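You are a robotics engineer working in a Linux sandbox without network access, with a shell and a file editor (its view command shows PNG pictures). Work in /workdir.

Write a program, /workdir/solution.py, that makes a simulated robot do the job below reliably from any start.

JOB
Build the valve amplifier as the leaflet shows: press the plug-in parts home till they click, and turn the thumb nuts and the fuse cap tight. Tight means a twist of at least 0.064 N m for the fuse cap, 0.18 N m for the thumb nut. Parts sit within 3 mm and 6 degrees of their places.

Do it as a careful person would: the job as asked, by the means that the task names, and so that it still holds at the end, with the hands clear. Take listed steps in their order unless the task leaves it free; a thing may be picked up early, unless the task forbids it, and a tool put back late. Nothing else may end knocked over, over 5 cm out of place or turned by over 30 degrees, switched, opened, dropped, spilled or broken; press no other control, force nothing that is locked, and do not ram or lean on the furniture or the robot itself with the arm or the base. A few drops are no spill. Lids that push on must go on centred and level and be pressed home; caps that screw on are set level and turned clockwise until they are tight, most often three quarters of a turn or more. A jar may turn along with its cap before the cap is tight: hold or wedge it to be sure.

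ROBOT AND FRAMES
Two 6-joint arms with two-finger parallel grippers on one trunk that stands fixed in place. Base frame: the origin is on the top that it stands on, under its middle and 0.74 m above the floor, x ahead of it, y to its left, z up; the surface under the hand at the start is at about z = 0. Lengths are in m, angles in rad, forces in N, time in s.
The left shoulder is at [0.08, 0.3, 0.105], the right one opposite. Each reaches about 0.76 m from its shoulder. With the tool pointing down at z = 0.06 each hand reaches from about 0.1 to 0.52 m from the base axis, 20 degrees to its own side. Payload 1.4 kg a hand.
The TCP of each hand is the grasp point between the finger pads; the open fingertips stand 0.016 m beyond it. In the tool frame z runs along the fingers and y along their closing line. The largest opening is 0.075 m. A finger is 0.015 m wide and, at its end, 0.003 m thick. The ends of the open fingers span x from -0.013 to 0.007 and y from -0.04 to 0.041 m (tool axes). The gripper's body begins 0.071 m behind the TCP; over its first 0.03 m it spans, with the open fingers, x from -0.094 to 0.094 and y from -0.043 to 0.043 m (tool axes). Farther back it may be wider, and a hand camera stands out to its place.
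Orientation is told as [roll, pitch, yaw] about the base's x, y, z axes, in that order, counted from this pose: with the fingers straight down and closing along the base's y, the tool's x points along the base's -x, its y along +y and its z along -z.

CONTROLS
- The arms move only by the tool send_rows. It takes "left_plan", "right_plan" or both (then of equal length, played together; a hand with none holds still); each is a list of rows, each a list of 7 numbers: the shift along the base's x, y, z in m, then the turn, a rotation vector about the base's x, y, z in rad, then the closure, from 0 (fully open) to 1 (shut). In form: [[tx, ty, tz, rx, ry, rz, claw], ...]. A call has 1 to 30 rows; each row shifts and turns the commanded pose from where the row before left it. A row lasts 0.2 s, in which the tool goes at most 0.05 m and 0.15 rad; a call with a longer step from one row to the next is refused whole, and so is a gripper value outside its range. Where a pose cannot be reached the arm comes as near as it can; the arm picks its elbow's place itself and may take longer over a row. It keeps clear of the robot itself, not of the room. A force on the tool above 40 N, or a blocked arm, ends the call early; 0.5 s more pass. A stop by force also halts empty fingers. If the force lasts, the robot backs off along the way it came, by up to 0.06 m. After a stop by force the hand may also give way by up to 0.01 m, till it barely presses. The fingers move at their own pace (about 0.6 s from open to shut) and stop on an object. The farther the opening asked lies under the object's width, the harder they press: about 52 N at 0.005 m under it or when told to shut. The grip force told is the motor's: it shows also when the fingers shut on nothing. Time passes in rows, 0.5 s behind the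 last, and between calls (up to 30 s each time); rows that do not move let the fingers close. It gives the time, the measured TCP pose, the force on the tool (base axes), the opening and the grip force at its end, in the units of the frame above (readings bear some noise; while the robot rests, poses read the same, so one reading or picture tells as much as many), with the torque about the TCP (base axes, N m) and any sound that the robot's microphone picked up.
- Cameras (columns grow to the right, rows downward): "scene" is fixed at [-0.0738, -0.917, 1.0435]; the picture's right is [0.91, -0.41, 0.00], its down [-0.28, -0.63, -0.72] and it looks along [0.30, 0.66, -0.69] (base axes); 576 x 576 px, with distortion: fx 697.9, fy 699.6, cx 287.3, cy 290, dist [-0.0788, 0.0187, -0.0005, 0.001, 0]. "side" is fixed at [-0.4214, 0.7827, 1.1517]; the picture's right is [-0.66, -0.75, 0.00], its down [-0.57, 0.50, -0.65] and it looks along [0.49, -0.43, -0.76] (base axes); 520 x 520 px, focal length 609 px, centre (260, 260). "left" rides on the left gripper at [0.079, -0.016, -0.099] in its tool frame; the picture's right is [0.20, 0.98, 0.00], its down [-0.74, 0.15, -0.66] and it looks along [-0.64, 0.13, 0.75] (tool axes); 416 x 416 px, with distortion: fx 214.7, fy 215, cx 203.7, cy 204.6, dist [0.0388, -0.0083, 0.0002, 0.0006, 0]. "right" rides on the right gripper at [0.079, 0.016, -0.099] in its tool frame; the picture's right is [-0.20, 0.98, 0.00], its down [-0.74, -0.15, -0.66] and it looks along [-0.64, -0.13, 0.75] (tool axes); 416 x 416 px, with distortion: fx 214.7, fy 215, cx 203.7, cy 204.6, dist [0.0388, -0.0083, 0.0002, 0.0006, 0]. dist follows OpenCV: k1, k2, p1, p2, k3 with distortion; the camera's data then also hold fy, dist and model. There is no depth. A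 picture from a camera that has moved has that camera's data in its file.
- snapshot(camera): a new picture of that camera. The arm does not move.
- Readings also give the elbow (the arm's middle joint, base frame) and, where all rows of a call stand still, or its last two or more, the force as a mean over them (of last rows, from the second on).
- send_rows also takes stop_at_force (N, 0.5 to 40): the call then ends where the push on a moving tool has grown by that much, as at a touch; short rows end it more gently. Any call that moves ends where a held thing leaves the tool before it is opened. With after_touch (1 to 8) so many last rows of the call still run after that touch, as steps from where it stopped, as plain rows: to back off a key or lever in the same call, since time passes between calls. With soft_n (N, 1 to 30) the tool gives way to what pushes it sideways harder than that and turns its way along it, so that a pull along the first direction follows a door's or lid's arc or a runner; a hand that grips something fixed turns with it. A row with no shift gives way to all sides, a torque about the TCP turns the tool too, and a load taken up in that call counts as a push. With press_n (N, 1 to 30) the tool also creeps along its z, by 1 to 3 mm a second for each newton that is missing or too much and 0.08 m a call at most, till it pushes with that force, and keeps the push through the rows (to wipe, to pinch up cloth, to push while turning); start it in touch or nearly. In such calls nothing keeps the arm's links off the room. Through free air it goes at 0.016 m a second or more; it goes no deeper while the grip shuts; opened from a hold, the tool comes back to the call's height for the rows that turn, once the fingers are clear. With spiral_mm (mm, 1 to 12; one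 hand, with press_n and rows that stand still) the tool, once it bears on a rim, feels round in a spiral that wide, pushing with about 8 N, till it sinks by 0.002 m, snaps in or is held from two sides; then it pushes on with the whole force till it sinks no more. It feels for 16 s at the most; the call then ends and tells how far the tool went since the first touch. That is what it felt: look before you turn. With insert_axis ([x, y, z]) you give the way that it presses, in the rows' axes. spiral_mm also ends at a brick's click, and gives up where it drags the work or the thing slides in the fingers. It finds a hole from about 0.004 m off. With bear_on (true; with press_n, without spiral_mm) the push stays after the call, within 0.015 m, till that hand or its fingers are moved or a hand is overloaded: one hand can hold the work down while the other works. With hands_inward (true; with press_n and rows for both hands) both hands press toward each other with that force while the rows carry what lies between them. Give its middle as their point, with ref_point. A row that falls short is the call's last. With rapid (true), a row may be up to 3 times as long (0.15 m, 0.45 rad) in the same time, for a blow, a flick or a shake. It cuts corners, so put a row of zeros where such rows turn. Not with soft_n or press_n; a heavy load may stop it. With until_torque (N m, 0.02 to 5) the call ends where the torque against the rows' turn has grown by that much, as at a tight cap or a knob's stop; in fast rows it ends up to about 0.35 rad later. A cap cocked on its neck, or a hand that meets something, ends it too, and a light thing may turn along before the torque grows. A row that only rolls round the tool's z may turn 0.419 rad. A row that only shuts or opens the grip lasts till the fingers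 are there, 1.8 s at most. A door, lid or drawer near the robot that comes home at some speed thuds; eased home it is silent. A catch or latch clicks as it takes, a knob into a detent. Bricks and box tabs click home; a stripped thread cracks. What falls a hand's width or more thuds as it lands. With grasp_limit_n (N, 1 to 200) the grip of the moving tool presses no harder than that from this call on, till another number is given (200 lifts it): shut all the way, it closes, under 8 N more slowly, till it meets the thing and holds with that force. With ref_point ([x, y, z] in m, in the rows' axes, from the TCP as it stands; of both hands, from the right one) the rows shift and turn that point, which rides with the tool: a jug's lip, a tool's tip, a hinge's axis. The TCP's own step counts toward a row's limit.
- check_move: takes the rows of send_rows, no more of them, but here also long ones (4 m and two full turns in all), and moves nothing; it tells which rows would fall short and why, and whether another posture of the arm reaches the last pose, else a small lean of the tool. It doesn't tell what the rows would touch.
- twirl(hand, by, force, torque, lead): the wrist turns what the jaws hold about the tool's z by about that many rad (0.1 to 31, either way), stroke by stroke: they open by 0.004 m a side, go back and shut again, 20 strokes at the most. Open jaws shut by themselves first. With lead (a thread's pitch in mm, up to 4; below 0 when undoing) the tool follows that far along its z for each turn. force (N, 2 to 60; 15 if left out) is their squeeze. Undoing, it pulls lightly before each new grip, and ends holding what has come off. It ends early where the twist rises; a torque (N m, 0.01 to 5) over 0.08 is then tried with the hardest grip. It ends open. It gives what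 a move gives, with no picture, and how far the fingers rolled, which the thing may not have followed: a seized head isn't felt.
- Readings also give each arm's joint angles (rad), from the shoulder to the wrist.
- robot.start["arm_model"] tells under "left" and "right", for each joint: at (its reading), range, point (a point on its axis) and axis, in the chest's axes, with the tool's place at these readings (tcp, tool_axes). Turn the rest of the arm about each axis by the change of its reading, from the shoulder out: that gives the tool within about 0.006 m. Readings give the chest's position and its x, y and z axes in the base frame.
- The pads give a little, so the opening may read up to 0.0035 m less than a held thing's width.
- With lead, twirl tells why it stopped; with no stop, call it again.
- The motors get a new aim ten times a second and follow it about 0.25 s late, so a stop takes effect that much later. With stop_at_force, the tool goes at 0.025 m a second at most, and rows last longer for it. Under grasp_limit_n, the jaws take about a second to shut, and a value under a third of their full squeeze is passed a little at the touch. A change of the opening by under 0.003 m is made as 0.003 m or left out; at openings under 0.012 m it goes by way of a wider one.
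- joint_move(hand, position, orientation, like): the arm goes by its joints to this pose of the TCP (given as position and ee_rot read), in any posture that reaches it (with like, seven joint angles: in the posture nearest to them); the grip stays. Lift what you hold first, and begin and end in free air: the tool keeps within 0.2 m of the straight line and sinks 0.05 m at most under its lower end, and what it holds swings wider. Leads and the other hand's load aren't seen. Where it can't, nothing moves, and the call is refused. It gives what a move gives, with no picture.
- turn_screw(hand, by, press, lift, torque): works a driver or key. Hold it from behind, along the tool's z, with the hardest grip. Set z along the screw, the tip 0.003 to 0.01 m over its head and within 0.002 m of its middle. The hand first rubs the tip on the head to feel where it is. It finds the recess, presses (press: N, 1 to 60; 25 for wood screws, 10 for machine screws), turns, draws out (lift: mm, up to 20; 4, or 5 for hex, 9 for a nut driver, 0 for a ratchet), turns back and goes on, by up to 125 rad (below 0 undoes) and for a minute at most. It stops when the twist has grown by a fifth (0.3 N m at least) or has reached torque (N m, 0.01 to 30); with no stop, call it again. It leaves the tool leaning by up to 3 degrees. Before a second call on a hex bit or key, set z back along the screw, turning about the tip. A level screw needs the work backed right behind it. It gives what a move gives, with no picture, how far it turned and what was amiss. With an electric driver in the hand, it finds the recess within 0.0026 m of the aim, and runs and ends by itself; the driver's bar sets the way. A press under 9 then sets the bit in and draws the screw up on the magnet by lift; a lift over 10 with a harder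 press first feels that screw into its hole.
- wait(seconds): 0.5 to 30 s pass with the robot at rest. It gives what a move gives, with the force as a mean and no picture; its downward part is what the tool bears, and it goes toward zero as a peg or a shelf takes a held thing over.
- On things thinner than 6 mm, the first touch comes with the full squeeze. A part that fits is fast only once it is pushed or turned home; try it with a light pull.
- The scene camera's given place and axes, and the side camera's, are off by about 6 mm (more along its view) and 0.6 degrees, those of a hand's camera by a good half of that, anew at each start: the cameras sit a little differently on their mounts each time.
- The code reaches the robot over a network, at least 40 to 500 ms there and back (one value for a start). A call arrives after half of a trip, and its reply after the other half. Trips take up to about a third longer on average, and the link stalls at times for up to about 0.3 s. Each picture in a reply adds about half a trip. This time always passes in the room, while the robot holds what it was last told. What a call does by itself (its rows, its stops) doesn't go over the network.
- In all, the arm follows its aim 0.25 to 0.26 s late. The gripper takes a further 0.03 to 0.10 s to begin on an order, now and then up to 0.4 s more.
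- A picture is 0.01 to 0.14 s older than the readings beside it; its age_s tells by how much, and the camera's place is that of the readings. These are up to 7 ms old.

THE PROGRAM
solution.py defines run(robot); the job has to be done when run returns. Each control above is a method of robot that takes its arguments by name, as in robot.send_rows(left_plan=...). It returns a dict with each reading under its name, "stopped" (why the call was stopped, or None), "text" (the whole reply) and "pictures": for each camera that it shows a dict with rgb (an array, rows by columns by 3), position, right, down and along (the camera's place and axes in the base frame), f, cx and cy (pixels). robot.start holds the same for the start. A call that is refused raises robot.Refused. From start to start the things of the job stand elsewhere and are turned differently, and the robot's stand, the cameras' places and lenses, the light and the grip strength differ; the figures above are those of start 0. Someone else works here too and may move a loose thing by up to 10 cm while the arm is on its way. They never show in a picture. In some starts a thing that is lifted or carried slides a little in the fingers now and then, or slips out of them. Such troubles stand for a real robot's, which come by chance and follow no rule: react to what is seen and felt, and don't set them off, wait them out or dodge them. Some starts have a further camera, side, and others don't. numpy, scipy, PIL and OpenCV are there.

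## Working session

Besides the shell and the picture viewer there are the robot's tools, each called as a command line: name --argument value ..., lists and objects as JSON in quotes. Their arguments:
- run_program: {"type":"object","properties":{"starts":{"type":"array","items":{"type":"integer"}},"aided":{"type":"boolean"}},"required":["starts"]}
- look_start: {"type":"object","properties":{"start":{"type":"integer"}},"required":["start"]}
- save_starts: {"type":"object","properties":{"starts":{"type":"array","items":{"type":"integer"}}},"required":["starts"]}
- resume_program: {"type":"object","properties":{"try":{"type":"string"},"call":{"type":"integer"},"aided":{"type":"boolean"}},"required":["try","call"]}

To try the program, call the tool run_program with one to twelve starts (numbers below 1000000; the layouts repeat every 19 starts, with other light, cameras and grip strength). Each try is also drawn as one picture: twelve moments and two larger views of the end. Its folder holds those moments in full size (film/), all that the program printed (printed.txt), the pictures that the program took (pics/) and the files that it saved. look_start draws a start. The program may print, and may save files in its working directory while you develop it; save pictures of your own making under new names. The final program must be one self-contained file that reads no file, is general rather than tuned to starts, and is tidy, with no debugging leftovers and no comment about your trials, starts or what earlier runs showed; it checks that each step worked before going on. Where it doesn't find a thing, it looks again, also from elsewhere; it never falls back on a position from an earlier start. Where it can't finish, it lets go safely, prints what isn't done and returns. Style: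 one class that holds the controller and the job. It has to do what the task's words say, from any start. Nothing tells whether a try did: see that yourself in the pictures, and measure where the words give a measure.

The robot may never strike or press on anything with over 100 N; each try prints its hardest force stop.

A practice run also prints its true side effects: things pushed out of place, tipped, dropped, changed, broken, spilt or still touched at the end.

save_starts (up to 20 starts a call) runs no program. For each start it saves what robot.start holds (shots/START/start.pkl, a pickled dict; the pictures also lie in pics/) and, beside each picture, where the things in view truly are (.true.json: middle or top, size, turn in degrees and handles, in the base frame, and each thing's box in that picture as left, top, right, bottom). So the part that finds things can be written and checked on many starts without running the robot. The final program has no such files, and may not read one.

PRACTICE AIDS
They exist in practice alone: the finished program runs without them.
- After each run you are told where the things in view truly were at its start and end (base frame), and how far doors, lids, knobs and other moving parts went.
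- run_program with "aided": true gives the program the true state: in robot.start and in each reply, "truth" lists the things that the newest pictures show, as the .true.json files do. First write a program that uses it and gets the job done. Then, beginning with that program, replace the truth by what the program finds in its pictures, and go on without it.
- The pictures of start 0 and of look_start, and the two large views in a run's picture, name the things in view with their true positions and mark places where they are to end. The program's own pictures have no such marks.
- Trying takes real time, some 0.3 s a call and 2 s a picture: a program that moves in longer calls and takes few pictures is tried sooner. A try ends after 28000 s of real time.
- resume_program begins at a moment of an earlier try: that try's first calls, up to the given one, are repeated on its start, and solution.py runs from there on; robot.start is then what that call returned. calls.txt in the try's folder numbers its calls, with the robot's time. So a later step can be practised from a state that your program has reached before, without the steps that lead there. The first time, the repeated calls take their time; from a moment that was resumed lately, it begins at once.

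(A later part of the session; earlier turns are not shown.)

```bash
cd /workdir && cat src/50_control* src/55_find*
```

```text
PARKED = {hand: np.array([.5 * SIDE[hand], -.35, 1.55, 1.2, 0, 0]) for hand in HANDS}
FRICTION = np.array([.8, 2.7, 2.3, 7, 7.5, 8.5]) * 1e-3      # how far each joint trails its command
STIFFNESS = np.array([450, 450, 450, 10, 10, 10])            # N m per radian


class Builder:
    """The controller of both arms, and the job."""

    def __init__(self, robot):
        self.robot = robot
        self.random = np.random.default_rng(0)
        self.things = [thing("stand", np.eye(4))]
        self.mats = dict.fromkeys(robot.start["pictures"], MAT)
        self.cameras = {name: given_pose(picture) for name, picture in robot.start["pictures"].items() if name not in HANDS}
        self.lenses = {name: lens_of(picture) for name, picture in robot.start["pictures"].items()}
        self.arms = {hand: Record(model=arm_model(hand, np.zeros(24)), trim=np.eye(4), motor=None, way=np.zeros(6),
                                  claw=0., load=None, grip=None) for hand in HANDS}
        self.clicked, self.fitted, self.in_work = False, {}, None
        self.reply = self.read(robot.start)
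        for arm in self.arms.values():
            arm.aim = arm.motor

    # ------------------------------------------------------------ the state of the arms

    def read(self, reply):
        self.clicked |= "snap" in reply["text"] or "click" in reply["text"]
        for hand, arm in self.arms.items():
            j, s = reply[hand + "_joint angles"], -SIDE[hand]
            motor = np.array([s * j[0], j[1], j[3], j[4], s * (np.pi / 2 - j[5]), s * j[6]])
            R = Rotation.from_euler("xyz", reply[hand + "_ee_rot"]).as_matrix()
            from_pose = joint_angles(pose(None, ROOT[hand]), pose(R @ DOWN[:3, :3], reply[hand + "_position"]))
            if (abs(from_pose - motor) < .02).all():
                motor = (motor + from_pose) / 2
            if arm.motor is not None:
                arm.way = np.where(abs(motor - arm.motor) > .003, np.sign(motor - arm.motor), arm.way)
            arm.motor, arm.width = motor, reply[hand + "_width"]
            arm.force, arm.torque = np.array(reply[hand + "_contact_force"]), np.array(reply[hand + "_ft_torque"])
            if arm.load:
                arm.load.T = self.tool(hand) @ arm.grip
        return reply

    def posture(self, hand):
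        arm = self.arms[hand]
        return true_angles(arm.model, arm.motor, arm.way)

    def root(self, hand):
        return self.arms[hand].trim @ self.arms[hand].model.root

    def tool(self, hand):
        return link_frames(self.root(hand), self.posture(hand))[6]

    def reach(self, hand, T):
        return joint_angles(self.root(hand), T)

    def reach_or_fail(self, hand, T):
        q = self.reach(hand, T)
        if np.isnan(q).any():
            raise RuntimeError(f"out of the {hand} arm's reach")
        return q

    def balls(self, hand, q=None, width=None, load=None):
        q = self.posture(hand) if q is None else q
        return robot_balls(hand, link_frames(self.root(hand), q), self.arms[hand].width if width is None else width, load)

    def load_balls(self, item, grip):
        if item is None:
            return None
        balls = balls_of(item)
        return np.c_[apply(grip, balls[:, :3]), balls[:, 3]]

    def surroundings(self, skip=()):
        """The solids that stand about, without the loads and the things to skip."""
        skip = [id(item) for item in list(skip) + [arm.load for arm in self.arms.values()]]
        return solids_of([item for item in self.things if id(item) not in skip])

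    def gaps(self, hand, postures, solids, width=None, load=None, other=None, floor=0.):
        """Distance of each of the arm's balls from the mat, the solids, the arm and other balls; -1 out of reach."""
        postures = np.asarray(postures)
        valid = joint_margin(postures - self.arms[hand].model.zero) > 0
        centres, radii = self.balls(hand, postures[valid], width, load)
        links = len(LINK_BALLS)
        least = np.minimum(gap_to_solids(centres, radii, solids), centres[..., 2] - radii - floor * (radii < .005))
        own = np.linalg.norm(centres[:, links:, None] - centres[:, None, :12], axis=-1) - radii[links:, None] - radii[:12]
        least[:, links:] = np.minimum(least[:, links:], own.min(2))
        if other is not None:
            apart = (cdist(centres.reshape(-1, 3), other[0]) - other[1]).min(1)
            least = np.minimum(least, apart.reshape(least.shape) - radii)
        gaps = np.full(postures.shape[:-1] + (len(radii) - 3,), -1.)
        gaps[valid] = least[:, 3:]
        return gaps

    def clearance(self, *arguments, **options):
        return self.gaps(*arguments, **options).min(-1)

    def is_clear(self, hand, postures, margin):
        """Whether these postures keep a margin from everything, with the other arm parked."""
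        return self.clearance(hand, postures, self.surroundings(), other=self.other_balls(hand, PARKED)) > margin

    def other_balls(self, hand, postures=None):
        """The other arm's balls, with the room that the robot wants round its links."""
        other = self.arms[OTHER[hand]]
        centres, radii = self.balls(OTHER[hand], postures and postures[OTHER[hand]], load=self.load_balls(other.load, other.grip))
        return centres, radii + .025 * (np.arange(len(radii)) < len(LINK_BALLS))

    # ------------------------------------------------------------ moving

    def send(self, hand, rows, **options):
        """Plays rows of shifts and turns with the hand's present closure; tells whether they ran to their end."""
        rows = [[float(v) for v in row] + [float(self.arms[hand].claw)] for row in rows]
        for first in range(0, len(rows), 30):
            self.reply = self.read(self.robot.send_rows(**{hand + "_plan": rows[first:first + 30]}, **options))
            if self.reply["stopped"]:
                return False
        return True

    def drive(self, hand, *legs, pace=1., rest=0, touch=False, **options):
        """Goes through legs of postures, leading each joint by what its friction takes.

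        In free air the command is then known from where the arm got to; in touch it is kept as it was given.
        """
        arm = self.arms[hand]
        aim, way, rows = arm.aim, arm.way, []
        at = true_angles(arm.model, aim - way * FRICTION, way)
        for leg in legs:
            aims = [aim]
            for q in leg:
                moves = abs(q - at) > FRICTION / 3
                way, at = np.where(moves, np.sign(q - at), way), np.where(moves, q, at)
                aims.append(motor_angles(arm.model, at, way) + way * FRICTION)
            aim, rows = aims[-1], rows + rows_along(hand, aims, pace)
        done = self.send(hand, rows + [np.zeros(6)] * rest, **options)
        if not done:
            arm.aim = arm.motor
        else:
            arm.way, arm.aim = way, aim if touch else arm.motor + way * FRICTION
        return done

    def travel(self, hand, goal, margin=.012, rest=0):
        """Goes round everything to a posture; nearer than margin only at the ends, or where there is no other way."""
        arm = self.arms[hand]
        solids, load, balls = self.surroundings(), self.load_balls(arm.load, arm.grip), self.other_balls(hand)
        ends = np.clip([self.posture(hand), goal], LOWER + arm.model.zero + .002, UPPER + arm.model.zero - .002)
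        width = max(arm.width, OPEN * (1 - arm.claw))
        room = self.clearance(hand, ends, solids, width, load, balls)

        def free(postures):
            away = np.linalg.norm((postures[:, None] - ends) * LEVERS, axis=-1)
            needed = care * np.minimum(margin, ((room - .002) / care + .1 * away).min(1))
            return self.clearance(hand, postures, solids, width, load, balls) > needed

        for care in (1, .6, .3):
            way = find_way(free, *ends, self.random)
            if way:
                break
        else:
            raise RuntimeError(f"no free way for the {hand} arm")
        if not self.drive(hand, *[[q] for q in way[1:]], rest=rest):
            raise RuntimeError(f"the {hand} arm was stopped: {self.reply['stopped']}")

    def park(self, hand):
        if abs(self.posture(hand) - PARKED[hand]).max() > .1:
            self.travel(hand, PARKED[hand], .02)

    def line(self, hand, start, end, step=.015):
        """Postures that take the tool straight from one pose to another."""
        motion = to_twist(inverse(start) @ end)
        count = int(max(np.linalg.norm(motion[3:]) / step, np.linalg.norm(motion[:3]) / .14)) + 1
        return self.reach_or_fail(hand, np.array([start @ from_twist(motion * k / count) for k in range(1, count + 1)]))

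    def glide(self, hand, T, step=.015, **options):
        return self.drive(hand, self.line(hand, self.tool(hand), T, step), **options)

    def settle(self, hand, T, tip=0., within=.7 * MM, tries=3):
        """Corrects the tool till the point that lies tip beyond it rests where this pose puts it."""
        for _ in range(tries):
            q, now = self.posture(hand), self.tool(hand)
            point, error = apply(now, tip * Z), apply(T, tip * Z) - apply(now, tip * Z)
            if np.linalg.norm(to_twist(inverse(now) @ T)[:3]) > 1.2 * DEG or np.linalg.norm(error) > 5 * MM:
                self.glide(hand, T, rest=1)
            elif np.linalg.norm(error) > within:
                axes, points = joint_lines(link_frames(self.root(hand), q))
                q[:3] += np.linalg.solve(np.cross(axes, point - points)[:3].T, error)
                self.drive(hand, [q], rest=1)

    def bear(self, hand, T, force, tip=None, pace=.15):
        """Goes to a pose with the joints led so far that a point of the tool, or the held part's foot, pushes with a force."""
        q = self.reach_or_fail(hand, T)
        axes, points = joint_lines(link_frames(self.root(hand), q))
        tip = self.arms[hand].grip[:, 3] if tip is None else tip
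        lead = np.cross(axes, (T @ tip)[:3] - points) @ force / STIFFNESS
        return self.drive(hand, [np.clip(q + lead, LOWER - .01, UPPER + .01)], pace=pace, rest=1, touch=True)

    def set_fingers(self, hand, width, **options):
        self.arms[hand].claw = float(np.clip(1 - width / OPEN, 0, 1))
        self.send(hand, [np.zeros(6)], **options)

    # ------------------------------------------------------------ looking

    def look(self, camera):
        picture = self.robot.snapshot(camera=camera)["pictures"][camera]
        T = self.tool(camera) @ self.arms[camera].model.mount if camera in HANDS else self.cameras[camera]
        centres, radii = (np.concatenate(part) for part in zip(*map(self.balls, HANDS)))
        lens, image = lens_of(picture), cv2.GaussianBlur(picture["rgb"].astype(np.float32), (0, 0), .6)
        mask = free_of(lens, len(image), apply(inverse(T), centres), radii)
        mask[int(.69 * len(mask)):] *= camera not in HANDS
        self.mats[camera] = mat_tint(image, mask, self.mats[camera])
        return Record(image=image, lens=lens, T=T, mask=mask, mat=self.mats[camera])

    def look_from(self, hand, posture, margin=.015):
        self.park(OTHER[hand])
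        self.travel(hand, posture, margin, rest=2)
        return self.look(hand)

    def about(self, item):
        """The things that may show beside this one."""
        return [other for other in self.things if other is not item and other.kind != "room"]

    def lookouts(self, hand, lowest, count, farthest=.48):
        """Postures drawn by chance that keep the hand above a height, and its camera's poses there."""
        q = self.random.uniform([-2, -.7, .7, .2, -.9, -1.9], [2, 1.1, 2.6, 1.4, .9, 1.9], (count, 6))
        frames = link_frames(self.root(hand), q)
        cameras = frames[:, 6] @ self.arms[hand].model.mount
        good = (frames[:, 6, 2, 3] > lowest) & (cameras[:, 2, 3] > lowest + .02) & (frames[:, 6, 2, 2] < -.2)
        good &= (frames[:, 6, 0, 3] > .02) & (frames[:, 6, 0, 3] < farthest)
        return q[good], cameras[good]

    def in_sight(self, hand, cameras, points):
        """Points in the frames of these camera poses, and whether they show beyond the fingers."""
        local = (points.reshape(-1, 3) - cameras[:, None, :3, 3]) @ cameras[:, :3, :3]
        local = local.reshape(len(cameras), *points.shape)
        u, v = np.moveaxis(local[..., :2] / np.maximum(local[..., 2:], 1e-3), -1, 0)
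        return local, (abs(u) < .85) & (v > -.85) & ((v < -.15) | ((u > -.25) & (u < .15) & (v < .3)))

    def find_chassis(self):
        """Finds the chassis and the table roughly in the fixed cameras."""
        for swing in (1, 0, -1):
            for hand in HANDS:
                self.drive(hand, [PARKED[hand] * [swing, 1, 1, 1, 1, 1]])
            for camera in self.cameras:
                view = self.look(camera)
                fits = [fit_edges(thing("chassis", T), [view], [], T, [.01, .01, .1, .03, .03, .005], (8, 5, 3, 2, 2))
                        for T in chassis_guesses(view)]
                best = max(fits, key=lambda fit: fit.share * fit.count)
                if best.share > .55 and best.count > 300:
                    self.chassis = thing("chassis", planar(*best.T[:2, 3], math.atan2(best.T[1, 0], best.T[0, 0])))
                    self.room = thing("room", shift(y=table_middle(view)))
                    self.things += [self.chassis, self.room]
                    self.things += [thing("leaflet", self.room.T @ shift(.53, .12 * side) @ LEAFLET_LEAN) for side in BOTH]
                    return
        raise RuntimeError("the chassis is not to be seen")

    def calibrate(self, count=10):
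        """Learns how each arm truly stands, and where the chassis is, from views of it in many postures."""
        guess, sights = self.chassis.T, []
        values, _, covariance = fit_models(sights, guess, np.zeros(51))
        marks = plane_grid((-.15, -.1), (.16, .11), .05, PLATE * MM).reshape(-1, 3)
        for hand in HANDS:
            for _ in range(2 * count):
                seen = sum(sight.hand == hand for sight in sights)
                if seen == count:
                    break
                self.travel(hand, self.best_lookout(hand, apply(self.chassis.T, marks), values, covariance, seen),
                            .035 if seen < 3 else .02, rest=2)
                view, arm = self.look(hand), self.arms[hand]
                J = camera_slopes(hand, values, arm.motor, arm.way, self.chassis.T)[1]
                doubt = J @ covariance @ J.T
                T = self.chassis.T
                if np.trace(doubt[:3, :3]) > .015 ** 2:
                    T = search_edges(view, self.chassis, [], view.T, 1.5 * doubt, self.random)
                fit = fit_edges(thing("chassis", T), [view], [], view.T, [.05] * 3 + [.02] * 3, (12, 8, 5, 3, 2, 2))
                if fit.share > .55 and fit.count > 150:
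                    sights.append(Record(hand=hand, motor=arm.motor, way=arm.way, T=inverse(fit.T) @ view.T,
                                         weight=view_weight(fit.told * 100 / fit.count)))
                    values, self.chassis.T, covariance = fit_models(sights, guess, values)
                    for name, own in zip(HANDS, values[:48].reshape(2, 24)):
                        self.arms[name].model = arm_model(name, own)
            else:
                raise RuntimeError(f"the {hand} camera does not make out the chassis")
            self.travel(hand, PARKED[hand], .02)

    def best_lookout(self, hand, marks, values, covariance, seen):
        """A clear posture not far off whose view of the marks would tell much about the arm."""
        postures, cameras = self.lookouts(hand, .19 if seen < 3 else .155, 20000)
        local, shown = self.in_sight(hand, cameras, marks)
        worth = (shown / np.linalg.norm(local, axis=-1)).sum(1) * (shown.mean(1) > (.7 if seen < 2 else .4))
        some = self.random.permutation(np.argsort(-worth)[:150])[:80]
        some = some[self.clearance(hand, postures[some], self.surroundings(), other=self.balls(OTHER[hand])) > .04]
        gains = []
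        for k in some:
            points = local[k][shown[k]]
            g = np.vstack([np.c_[np.tile(axis, (len(points), 1)), -points[:, :2] @ axis / points[:, 2]] / points[:, 2:]
                           for axis in np.eye(2)]) * self.lenses[hand].f[0]
            slopes = np.c_[np.cross(np.vstack([points, points]), g), g]
            J = camera_slopes(hand, values, postures[k], 0, self.chassis.T)[1]
            gain = np.linalg.slogdet(np.eye(6) + view_weight(slopes.T @ slopes) @ J @ covariance @ J.T)[1]
            gains.append(gain - 2 * np.linalg.norm((postures[k] - self.posture(hand)) * LEVERS))
        if not gains:
            raise RuntimeError(f"the {hand} camera cannot get a view of the chassis")
        return postures[some[int(np.argmax(gains))]]

    # ------------------------------------------------------------ finding the parts

    def loose(self, kind=None):
        """The parts, of one kind or of all, that are neither fitted nor held."""
        return [item for item in self.things if item.kind in PARTS and kind in (None, item.kind) and not item.fitted
                and all(item is not arm.load for arm in self.arms.values())]

    def forget(self, items):
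        self.things = [item for item in self.things if all(item is not gone for gone in items)]

    def mat_grid(self, cell, z, border=0., middle=None, radius=None):
        """A grid over the mat less a border, or over what lies round a point of it."""
        low, high = TABLE + self.room.T[:2, 3] + [[border], [-border]]
        if middle is not None:
            middle = np.clip(middle[:2], low, high)
            low, high = np.maximum(low, middle - radius), np.minimum(high, middle + radius)
        return plane_grid(low, high, cell, z)

    def views_of(self, spots, wanted=1., earlier=()):
        """Takes one view after another, till all these spots are seen as clearly as wanted."""
        big = [item for item in self.things if item.kind in ("chassis", "stand")]
        spots = spots.reshape(-1, 3)
        spots = spots[gap_to_solids(spots, 0, solids_of(big)) > .01]
        lack = np.maximum(wanted - sum((clarity_in(without(view, big), spots) for view in earlier), np.zeros(len(spots))), 0)
        owner, views = np.where(spots[:, 1] > 0, *HANDS), list(earlier)
        for hand in HANDS:
            postures, cameras = self.lookouts(hand, .165, 4000)
            local, shown = self.in_sight(hand, cameras, spots)
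            hopes = (shown * clarity(cameras[:, None, :3, 3], local[..., 2], spots)).astype(np.float32)
            for _ in range(25):
                gains = np.minimum(hopes, lack) @ (lack * ((owner == hand) | (hand == HANDS[1])))
                some = np.argsort(-gains / (1 + 2 * np.linalg.norm((postures - self.posture(hand)) * LEVERS, axis=1)))[:100]
                some = some[self.is_clear(hand, postures[some], .03)]
                if not len(some) or gains[some[0]] < 1.2 * wanted:
                    break
                views.append(self.look_from(hand, postures[some[0]], .025))
                lack = np.maximum(lack - clarity_in(without(views[-1], big), spots), 0)
                hopes[:, hopes[some[0]] > 0] *= .85
                hopes[some[0]] = 0
        return views

    def survey(self):
        """Looks the whole mat over and notes anew everything that lies on it; more closely where a part is missing."""
        views = []
        for wanted in (1., 2.):
            views = self.views_of(self.mat_grid(.03, .01, .06), wanted, views)
            self.forget(self.loose())
            self.find_furniture(views)
            self.take_stock(views, self.mat_grid(.002, .01, .03))
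            self.check_stock()
            if all(self.surplus(kind) == 0 for kind in PARTS):
                break

    def look_round(self, at, radius):
        """Notes anew the round parts that lie near a point."""
        views = self.views_of(self.mat_grid(radius / 4, .01, .06, at, radius), 2.)
        self.forget([item for item in self.loose() if item.kind in ROUND and abs(centre(item) - at)[:2].max() < radius])
        self.take_stock(views, self.mat_grid(.002, .01, .03, at, radius + .06))

    def search(self, item):
        """Looks for a part round where it was, and then everywhere."""
        if item.kind in ROUND:
            self.look_round(centre(item), .13)
            self.check_stock()
        if item.kind not in ROUND or self.surplus(item.kind) < 0:
            self.survey()

    def surplus(self, kind):
        """How many more loose parts of a kind are noted than are still to be fitted."""
        return sum(item.kind == kind for item in self.things) - len(PARTS[kind].places)

    def check_stock(self):
        """Looks again at the parts of each kind of which there seem to be too many, and sorts out mistaken ones."""
        for item in sorted(self.loose(), key=lambda item: item.gain):
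            if self.surplus(item.kind) > 0 and any(item is other for other in self.things):
                self.look_round(centre(item), .05)
        swaps = [(rival.gain / item.gain, item, rival) for item in self.loose() for rival in item.rivals]
        for likeness, item, rival in sorted(swaps, key=lambda swap: -swap[0]):
            if likeness > .6 and self.surplus(item.kind) > 0 > self.surplus(rival.kind):
                vars(item).update(vars(rival))
        for item in sorted(self.loose(), key=lambda item: item.gain):
            if self.surplus(item.kind) > 0:
                self.forget([item])

    def find_furniture(self, views):
        """Notes the leaflet, the rack with the fuse in it, and the guard, which comes on a cradle."""
        self.forget([item for item in self.things if item.kind in ("leaflet", "rack")])
        grid = self.mat_grid(.005, 0, .04)[:, 96:]
        odd = votes([without(view, self.about(None)) for view in views], grid, unlike_mat)
        _, T = best_rectangle(odd, grid, (.2, .42), np.arange(-20, 21, 2) * DEG)
        self.things.append(thing("leaflet", T @ shift(-.1) @ LEAFLET_LEAN))
        known, grid = [item for item in self.about(None) if item.kind != "cradle"], self.mat_grid(.004, .018, .04)
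        warm = votes([without(view, known) for view in views], grid, lambda tint: warmth(tint) > .9)
        score, T = best_rectangle(warm, grid, (.19, .12), np.arange(0, 180, 3) * DEG)
        if score > .5:
            fits = [fit_edges(thing("rack", T @ turn(Z, half)), best_views(views, T[:3, 3], 5), known, T,
                              [0, 0, .05, .005, .005, 0]) for half in (0, np.pi)]
            self.things.append(thing("rack", max(fits, key=lambda fit: fit.share).T))
            if self.surplus("fuse") < 0:
                self.things.append(thing("fuse", self.things[-1].T @ FUSE_IN_RACK))
        score, T = best_rectangle(warm, grid, (.316, .046), np.arange(0, 180, 2) * DEG)
        if score > .5 and self.surplus("guard") < 0:
            fits = [fit_edges(thing("guard", T @ shift(z=height)), best_views(views, T[:3, 3], 6), known, T,
                              [0, 0, .05, .005, .005, .001], (10, 6, 4, 2, 2)) for height in (0, CRADLE)]
            self.things.append(thing("guard", max(fits, key=lambda fit: fit.share).T))
            if self.things[-1].T[2, 3] > CRADLE / 2:
                self.forget([item for item in self.things if item.kind == "cradle"])
                self.things.append(thing("cradle", self.things[-1].T @ shift(z=-CRADLE)))

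    def take_stock(self, views, grid):
        """Notes the round parts that the views show on this grid and that are not known yet."""
        odd = votes([without(view, self.about(None)) for view in views], grid, unlike_mat)
        waiting = blobs(odd > .4, grid)
        while waiting:
            blob = waiting.pop(0)
            at = blob.grid[blob.cells].mean(0)
            others = [item for item in self.about(None) if np.linalg.norm(centre(item) - at) < np.linalg.norm(item.shape.half) + .15]
            if gap_to_solids(blob.grid[blob.cells], 0, solids_of(others)).max() > .008:
                item = identify(blob, ROUND, views, others)
                self.note("blob", blob, item)
                if item:
                    self.things.append(item)
                    waiting += blobs(blob.cells & (gap_to_solids(blob.grid, 0, solids_of([item])) > .004), blob.grid)

    def close_view(self, T):
        """A view of the point T from near by, and as far as can be along its z."""
        point, options = T[:3, 3], []
        for hand in HANDS:
            postures, cameras = self.lookouts(hand, .07, 40000, .6)
            local, shown = self.in_sight(hand, cameras, point + .025 * np.array([X, Y, -X, -Y]))
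            to = unit(cameras[:, :3, 3] - point)
            worth = shown.all(1) * (np.minimum(to @ T[:3, 2], .7) + .1) * (to[:, 2] > .5) / np.maximum(local[..., 2].mean(1), .13)
            some = np.argsort(-worth)[:150]
            for k in some[self.is_clear(hand, postures[some], .02)][:30]:
                eye = cameras[k, :3, 3]
                if worth[k] > 0 and cast(self.about(None), eye, (point - eye)[None])[0][0] > .88:
                    options.append((worth[k] - np.linalg.norm((postures[k] - self.posture(hand)) * LEVERS), hand, postures[k]))
        if not options:
            raise RuntimeError("no camera gets a close view")
        return self.look_from(*max(options, key=lambda option: option[0])[1:])

    def inspect(self, item):
        """Looks at the ends of a lying part till it is clear which is its foot."""
        evidence, others = .2 * (item.kind != "can"), self.about(item)
        for _ in range(3):
            views = [self.close_view(T) for T in ends_of(item)]
            if refine(item, views, others, (.006, .002)).density < .4:
                raise RuntimeError(f"the {item.kind} is not where it was")
            if not PARTS[item.kind].glass:
                item.T = fit_edges(item, views, others, pose(None, centre(item)), [0, 0, .1, .004, .004, .001], (5, 3, 2)).T
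            evidence += right_way_round(item, views, others)
            self.note("ends", item.kind, evidence)
            if abs(evidence) > .5:
                break
        if evidence < 0:
            item.T = turned_round(item).T
            refine(item, views, others)
        item.known_end = True
```

```bash
cd /workdir && cat src/60_handle*
```

```text
    # ------------------------------------------------------------ taking and passing on

    def rate_lines(self, hand, lines, width, skip=(), slack=False):
        """What speaks against each of these lines of tool poses: tight gaps and joints near their limits.

        A plan keeps a little in reserve; with slack, that is used up.
        """
        q = self.reach(hand, lines)
        room = joint_margin(q - self.arms[hand].model.zero).min(-1)
        rates, some = np.full(len(lines), np.inf), room > (0 if slack else .04)
        links = [part[:len(LINK_BALLS)] for part in self.other_balls(hand, PARKED)]
        gaps = self.gaps(hand, q[some], self.surroundings(skip), width, other=links, floor=-.006).min(-2)
        crowding = (np.maximum(1 - gaps / .008, 0) ** 2).sum(-1) / 3
        rates[some] = np.where(gaps.min(-1) > -.003 * slack, crowding + 2 * np.maximum(1 - room[some] / .25, 0) ** 2, np.inf)
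        return rates

    def plan_pick(self, hand, item, grasps, costs, slack=False):
        """The best way to take a thing from where it is: its cost, the grasp and the opening."""
        best = Record(hand=hand, cost=np.inf)
        for spare, cost in ((.022, 0), (.014, .3), (.008, .9)):
            width = min(PARTS[item.kind].width + spare, OPEN)
            back = clear_of_mat(item.T @ grasps, width)
            held = grasps @ shifts(-Z, back)
            rates = costs + cost + (np.maximum(back - .007, 0) / .005) ** 2
            fair = np.nonzero((back < .0135) & (abs(held[:, 2, 1]) * .04 < spare))[0]
            for some in np.array_split(fair[np.argsort(rates[fair])], len(fair) // 200 + 1):
                some = some[rates[some] < best.cost]
                if len(some):
                    tools = (item.T @ held[some])[:, None]
                    lines = np.concatenate([tools @ shifts(-Z, (0, .015, .045)), shift(z=LIFT) @ tools], 1)
                    totals = rates[some] + self.rate_lines(hand, lines, width, [item], slack)
                    if totals.min() < best.cost:
                        best = Record(hand=hand, cost=totals.min(), held=held[some[totals.argmin()]], width=width)
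        return best

    def rate_place(self, hand, kind, tools, slack=False):
        """What speaks against fitting a part with these poses of the tool, which are given for the part at height zero."""
        spec = PARTS[kind]
        heights = np.linspace(spec.seat, max(spec.over + .014, spec.seat + clearing(kind)), 5)
        lines = shifts(Z, heights) @ tools[..., None, :, :]
        return self.rate_lines(hand, lines.reshape(-1, 5, 4, 4), spec.width + .012, slack=slack).reshape(tools.shape[:-2])

    def plan_route(self, item, fits):
        """The best way to take a part such that it gets to its place; fits tells what each top grasp costs there."""
        plans = [Record(cost=np.inf)]
        for hand in HANDS:
            if item.T[2, 2] > .7:
                plans.append(self.plan_pick(hand, item, *all_round(item.kind, top_grasps(item.kind)[0], fits[hand])))
            elif lies(item) and PARTS[item.kind].inset:
                grasps, costs = foot_grasps(hand, item.kind)
                plans.append(self.plan_pick(hand, item, grasps, (costs + fits[OTHER[hand]]).min(1)))
        return min(plans, key=lambda plan: plan.cost)

    def close_on(self, hand, item):
        """Shuts the fingers on a part, which centres it between them and turns it square to them."""
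        arm, spec = self.arms[hand], PARTS[item.kind]
        self.set_fingers(hand, 0, grasp_limit_n=200)
        if abs(arm.width - spec.width) > .004:
            raise RuntimeError(f"the {hand} hand missed the {item.kind}")
        grip, flat = inverse(self.tool(hand)) @ item.T, np.array([1, 0, 1])
        pinched = -grip[:3, 3] @ grip[:3, 2]
        grip = along(grip[:3, 2] * flat, apply(grip, pinched * Z) * flat, grip[:3, 0] * (flat if item.kind == "guard" else 1))
        arm.load, arm.grip, arm.taken = item, *[grip @ shift(z=-pinched)] * 2

    def close_in(self, hand, T):
        """Takes the open fingers slowly round a part."""
        if not self.glide(hand, T, rest=1, stop_at_force=25):
            raise RuntimeError(f"something is in the way of the {hand} hand")
        self.settle(hand, T, tries=2)

    def locate(self, item, view):
        """Measures in a close view where a part is; tells whether it is still there."""
        others, doubt = self.about(item), .004
        if item.kind == "fuse":
            rack = next(other for other in others if other.kind == "rack")
            fit = fit_edges(rack, [view], self.about(rack), item.T, [0, 0, .02, .004, .004, .001], (8, 5, 3, 2))
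            self.note("rack", item.kind, fit)
            if fit.share < .4:
                return False
            rack.T, item.T, doubt = fit.T, fit.T @ FUSE_IN_RACK, .0005
        elif item.kind in ROUND:
            match = refine(item, [view], others)
            self.note("locate", item.kind, (round(match.density, 2), round(match.seen, 2)))
            if match.density < .4:
                return False
        fit = fit_edges(item, [view], others, pose(None, centre(item)),
                        [0, 0, .1 * (lies(item) or item.kind == "guard"), doubt, doubt, .0005], (8, 5, 3, 2))
        self.note("pick fit", item.kind, fit)
        item.T = fit.T
        return item.kind != "guard" or fit.share > .4

    def pick_up(self, item, plan):
        hand, arm = plan.hand, self.arms[plan.hand]
        arm.claw, arm.trim = 1 - plan.width / OPEN, np.eye(4)
        if not self.locate(item, self.look_from(hand, self.reach(hand, item.T @ plan.held @ shift(z=-.045)), .012)):
            raise RuntimeError(f"the {item.kind} is not where it was")
        self.close_in(hand, item.T @ plan.held)
        self.close_on(hand, item)
        self.glide(hand, shift(z=LIFT) @ self.tool(hand), rest=2)
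        self.check_load(hand, self.look(hand))

    def holds(self, hand):
        arm = self.arms[hand]
        return arm.load is not None and abs(arm.width - PARTS[arm.load.kind].width) < .004

    def check_load(self, hand, view):
        """Measures how the part sits in the fingers."""
        arm, tool = self.arms[hand], self.tool(hand)
        if not self.holds(hand):
            raise RuntimeError(f"the {arm.load.kind} slipped out of the {hand} hand")
        fit = fit_edges(thing(arm.load.kind, tool @ arm.taken), [view], self.about(arm.load), tool @ shift(z=.008),
                        [.01, .02, .01, .0012, .0007, .001], (8, 5, 3, 2))
        self.note("in hand", arm.load.kind, fit)
        if not PARTS[arm.load.kind].glass:
            arm.load.T, arm.grip = fit.T, inverse(tool) @ fit.T

    def plan_meeting(self, giver, grasps, costs):
        """The giver's posture and the taker's grasp for passing a part on in the air."""
        taker, arm = OTHER[giver], self.arms[giver]
        width, links = PARTS[arm.load.kind].width, len(LINK_BALLS)
        grasps, costs = meeting_grasps(giver, arm.grip, arm.load.kind, grasps, costs)
        some = np.nonzero(np.isfinite(costs))[0]
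        q = self.random.uniform(LOWER + .25, UPPER - .25, (60000, 6))
        q[:, 0] = -SIDE[giver] * self.random.uniform(.2, 1.6, len(q))
        tools = link_frames(self.root(giver), q)[:, 6]
        x, y, z = tools[:, :3, 3].T
        good = (x > .1) & (x < .48) & (abs(y) < .2) & (z > .1) & (z < .33)
        q, tools = q[good], tools[good]
        poses = tools[:, None] @ arm.grip @ grasps[some]
        room = np.minimum(*[joint_margin(self.reach(taker, poses @ shift(z=-back))) for back in (0, .045)])
        room = np.minimum(room, joint_margin(self.reach(giver, tools @ shift(z=-.04)))[:, None])
        far = np.linalg.norm((q - self.posture(giver)) * LEVERS, axis=1)
        rates = np.where(room > .15, costs[some] + (far + 3 * tools[:, 2, 3])[:, None] - 2 * np.minimum(room, .35), np.inf)
        solids, load = self.surroundings(), self.load_balls(arm.load, arm.grip)
        for index in np.argsort(rates, axis=None)[:400]:
            i, k = np.unravel_index(index, rates.shape)
            if np.isinf(rates[i, k]):
                break
            give = self.reach(giver, tools[i] @ shifts(-Z, (0, .04)))
            take = self.reach(taker, poses[i, k] @ shifts(-Z, (0, .045)))
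            if self.clearance(giver, give, solids, width, load).min() > .025 < self.clearance(taker, take, solids).min():
                (a, r), (b, s) = self.balls(giver, give[0]), self.balls(taker, take[0])
                apart = cdist(a, b) - r[:, None] - s
                if min(apart[:links].min(), apart[:, :links].min()) > .035:
                    return q[i], grasps[some[k]]
        raise RuntimeError(f"the hands cannot meet to pass on the {arm.load.kind}")

    def hand_over(self, giver, grasps, costs):
        taker, item = OTHER[giver], self.arms[giver].load
        posture, held = self.plan_meeting(giver, grasps, costs)
        self.park(taker)
        self.travel(giver, posture, rest=1)
        self.check_load(giver, self.look(giver))
        self.arms[taker].claw = 1 - min(PARTS[item.kind].width + .022, OPEN) / OPEN
        self.travel(taker, self.reach(taker, item.T @ held @ shift(z=-.045)), rest=2)
        self.close_in(taker, item.T @ held)
        self.close_on(taker, item)
        self.let_go(giver, self.tool(giver) @ shift(z=-.04))
        self.check_load(taker, self.look(taker))

    def let_go(self, hand, away, spare=.014):
        arm = self.arms[hand]
        arm.load = None
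        self.set_fingers(hand, min(arm.width + spare, OPEN))
        self.glide(hand, away)

    def plan_spot(self, hand, fits=None):
        """The tool's pose that sets the held part down on a free spot of the mat; with fits, one from where it gets on best."""
        arm = self.arms[hand]
        kind = arm.load.kind
        width, balls, solids = PARTS[kind].width + .014, balls_of(arm.load), self.surroundings()
        spots = self.mat_grid(.02, 0, .08).reshape(-1, 3)
        spots = self.random.permutation(spots[(spots[:, 0] < .45) & (np.linalg.norm(spots - ROOT[hand], axis=1) < .55)])
        rest = lying(kind) if PARTS[kind].inset else np.eye(4)
        poses = np.array([planar(x, y, self.random.uniform(0, 2 * np.pi)) @ rest for x, y, _ in spots])
        centres = balls[:, :3] @ poses[:, :3, :3].transpose(0, 2, 1) + poses[:, None, :3, 3]
        rim = (np.diff(TABLE, axis=0) / 2 - abs(centres[..., :2] - self.room.T[:2, 3] - TABLE.mean(0))).min(2)
        room = np.minimum(gap_to_solids(centres, balls[:, 3], solids, .06), rim - .03).min(1)
        best = Record(cost=np.inf)
        for count, k in enumerate(np.argsort(self.random.random(len(poses)) * .06 - room)[:300]):
            if best.cost < 1.5 + count / 40:
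                break
            tools = poses[k] @ spins(kind) @ inverse(arm.grip)
            tools = tools[tools[:, 2, 2] < -.5]
            if room[k] > .012 and len(tools):
                sunk = clear_of_mat(tools, width)
                rates = self.rate_lines(hand, shifts(Z, (0, .015, .04)) @ shifts(Z, sunk)[:, None] @ tools[:, None], width)
                rates += self.rate_lines(hand, (tools @ shift(z=-.04))[:, None], width) + ((sunk - sunk.min()) / (1.5 * MM)) ** 2
                if rates.min() < best.cost:
                    cost = rates.min() + 20 * (.06 - room[k]) + (self.plan_route(thing(kind, poses[k]), fits).cost if fits else 0)
                    if cost < best.cost:
                        best = Record(cost=cost, T=shift(z=sunk[rates.argmin()]) @ tools[rates.argmin()])
        self.note("spot", kind, (round(best.cost, 1), count))
        return best.T if np.isfinite(best.cost) else fits and self.plan_spot(hand)

    def set_down(self, hand, fits=None):
        item, T = self.arms[hand].load, self.plan_spot(hand, fits)
        if T is None:
            raise RuntimeError(f"no room on the mat for the {item.kind}")
        self.travel(hand, self.reach(hand, shift(z=.04) @ T))
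        self.glide(hand, T, pace=.2, rest=1)
        self.settle(hand, T, tries=1)
        rest = along(item.T[:3, 2] * [1, 1, 0], centre(item), Z) if lies(item) else along(Z, centre(item), item.T[:3, 0])
        rest[2, 3] = item.shape.half[0 if lies(item) else 2]
        self.let_go(hand, self.tool(hand) @ shift(z=-.04))
        item.T = rest @ shift(*-item.shape.middle)

    def relay(self, item, fits):
        """Moves a part to a spot from which it gets to its place."""
        for slack in (False, True):
            plan = min((self.plan_pick(hand, item, *any_grasps(item), slack) for hand in HANDS), key=lambda plan: plan.cost)
            self.note("relay", item.kind, (plan.hand, round(plan.cost, 1)))
            if np.isfinite(plan.cost):
                self.pick_up(item, plan)
                return self.set_down(plan.hand, fits)
        raise RuntimeError(f"no hand gets hold of the {item.kind}")

    def fetch(self, kind, place):
        """Gets a part into a hand that can fit it, and gives that hand."""
        grasps, costs = top_grasps(kind)
        fits = {hand: costs + self.rate_place(hand, kind, place @ spins(kind)[:, None] @ grasps).min(0) for hand in HANDS}
        least = min(fit.min() for fit in fits.values())
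        self.note("fits", kind, {hand: (int(fit.argmin()), round(fit.min(), 1)) for hand, fit in fits.items()})
        if np.isinf(least):
            raise RuntimeError(f"no hand has room at the {kind}'s place")
        for moves in range(8):
            if not self.loose(kind):
                self.survey()
            if not self.loose(kind):
                raise RuntimeError(f"no {kind} is to be seen")
            plan, item = min(((self.plan_route(item, fits), item) for item in self.loose(kind)), key=lambda pair: pair[0].cost)
            self.in_work = item
            self.note("route", kind, (getattr(plan, "hand", None), round(plan.cost, 1)))
            if lies(item) and PARTS[kind].inset and not item.known_end:
                self.inspect(item)
            elif plan.cost > least + 3 + moves:
                self.relay(item, fits)
            else:
                passing = lies(item)
                self.pick_up(item, plan)
                if passing:
                    self.hand_over(plan.hand, grasps, fits[OTHER[plan.hand]])
                return OTHER[plan.hand] if passing else plan.hand
        raise RuntimeError(f"the {kind} does not get into a fitting grasp")
```

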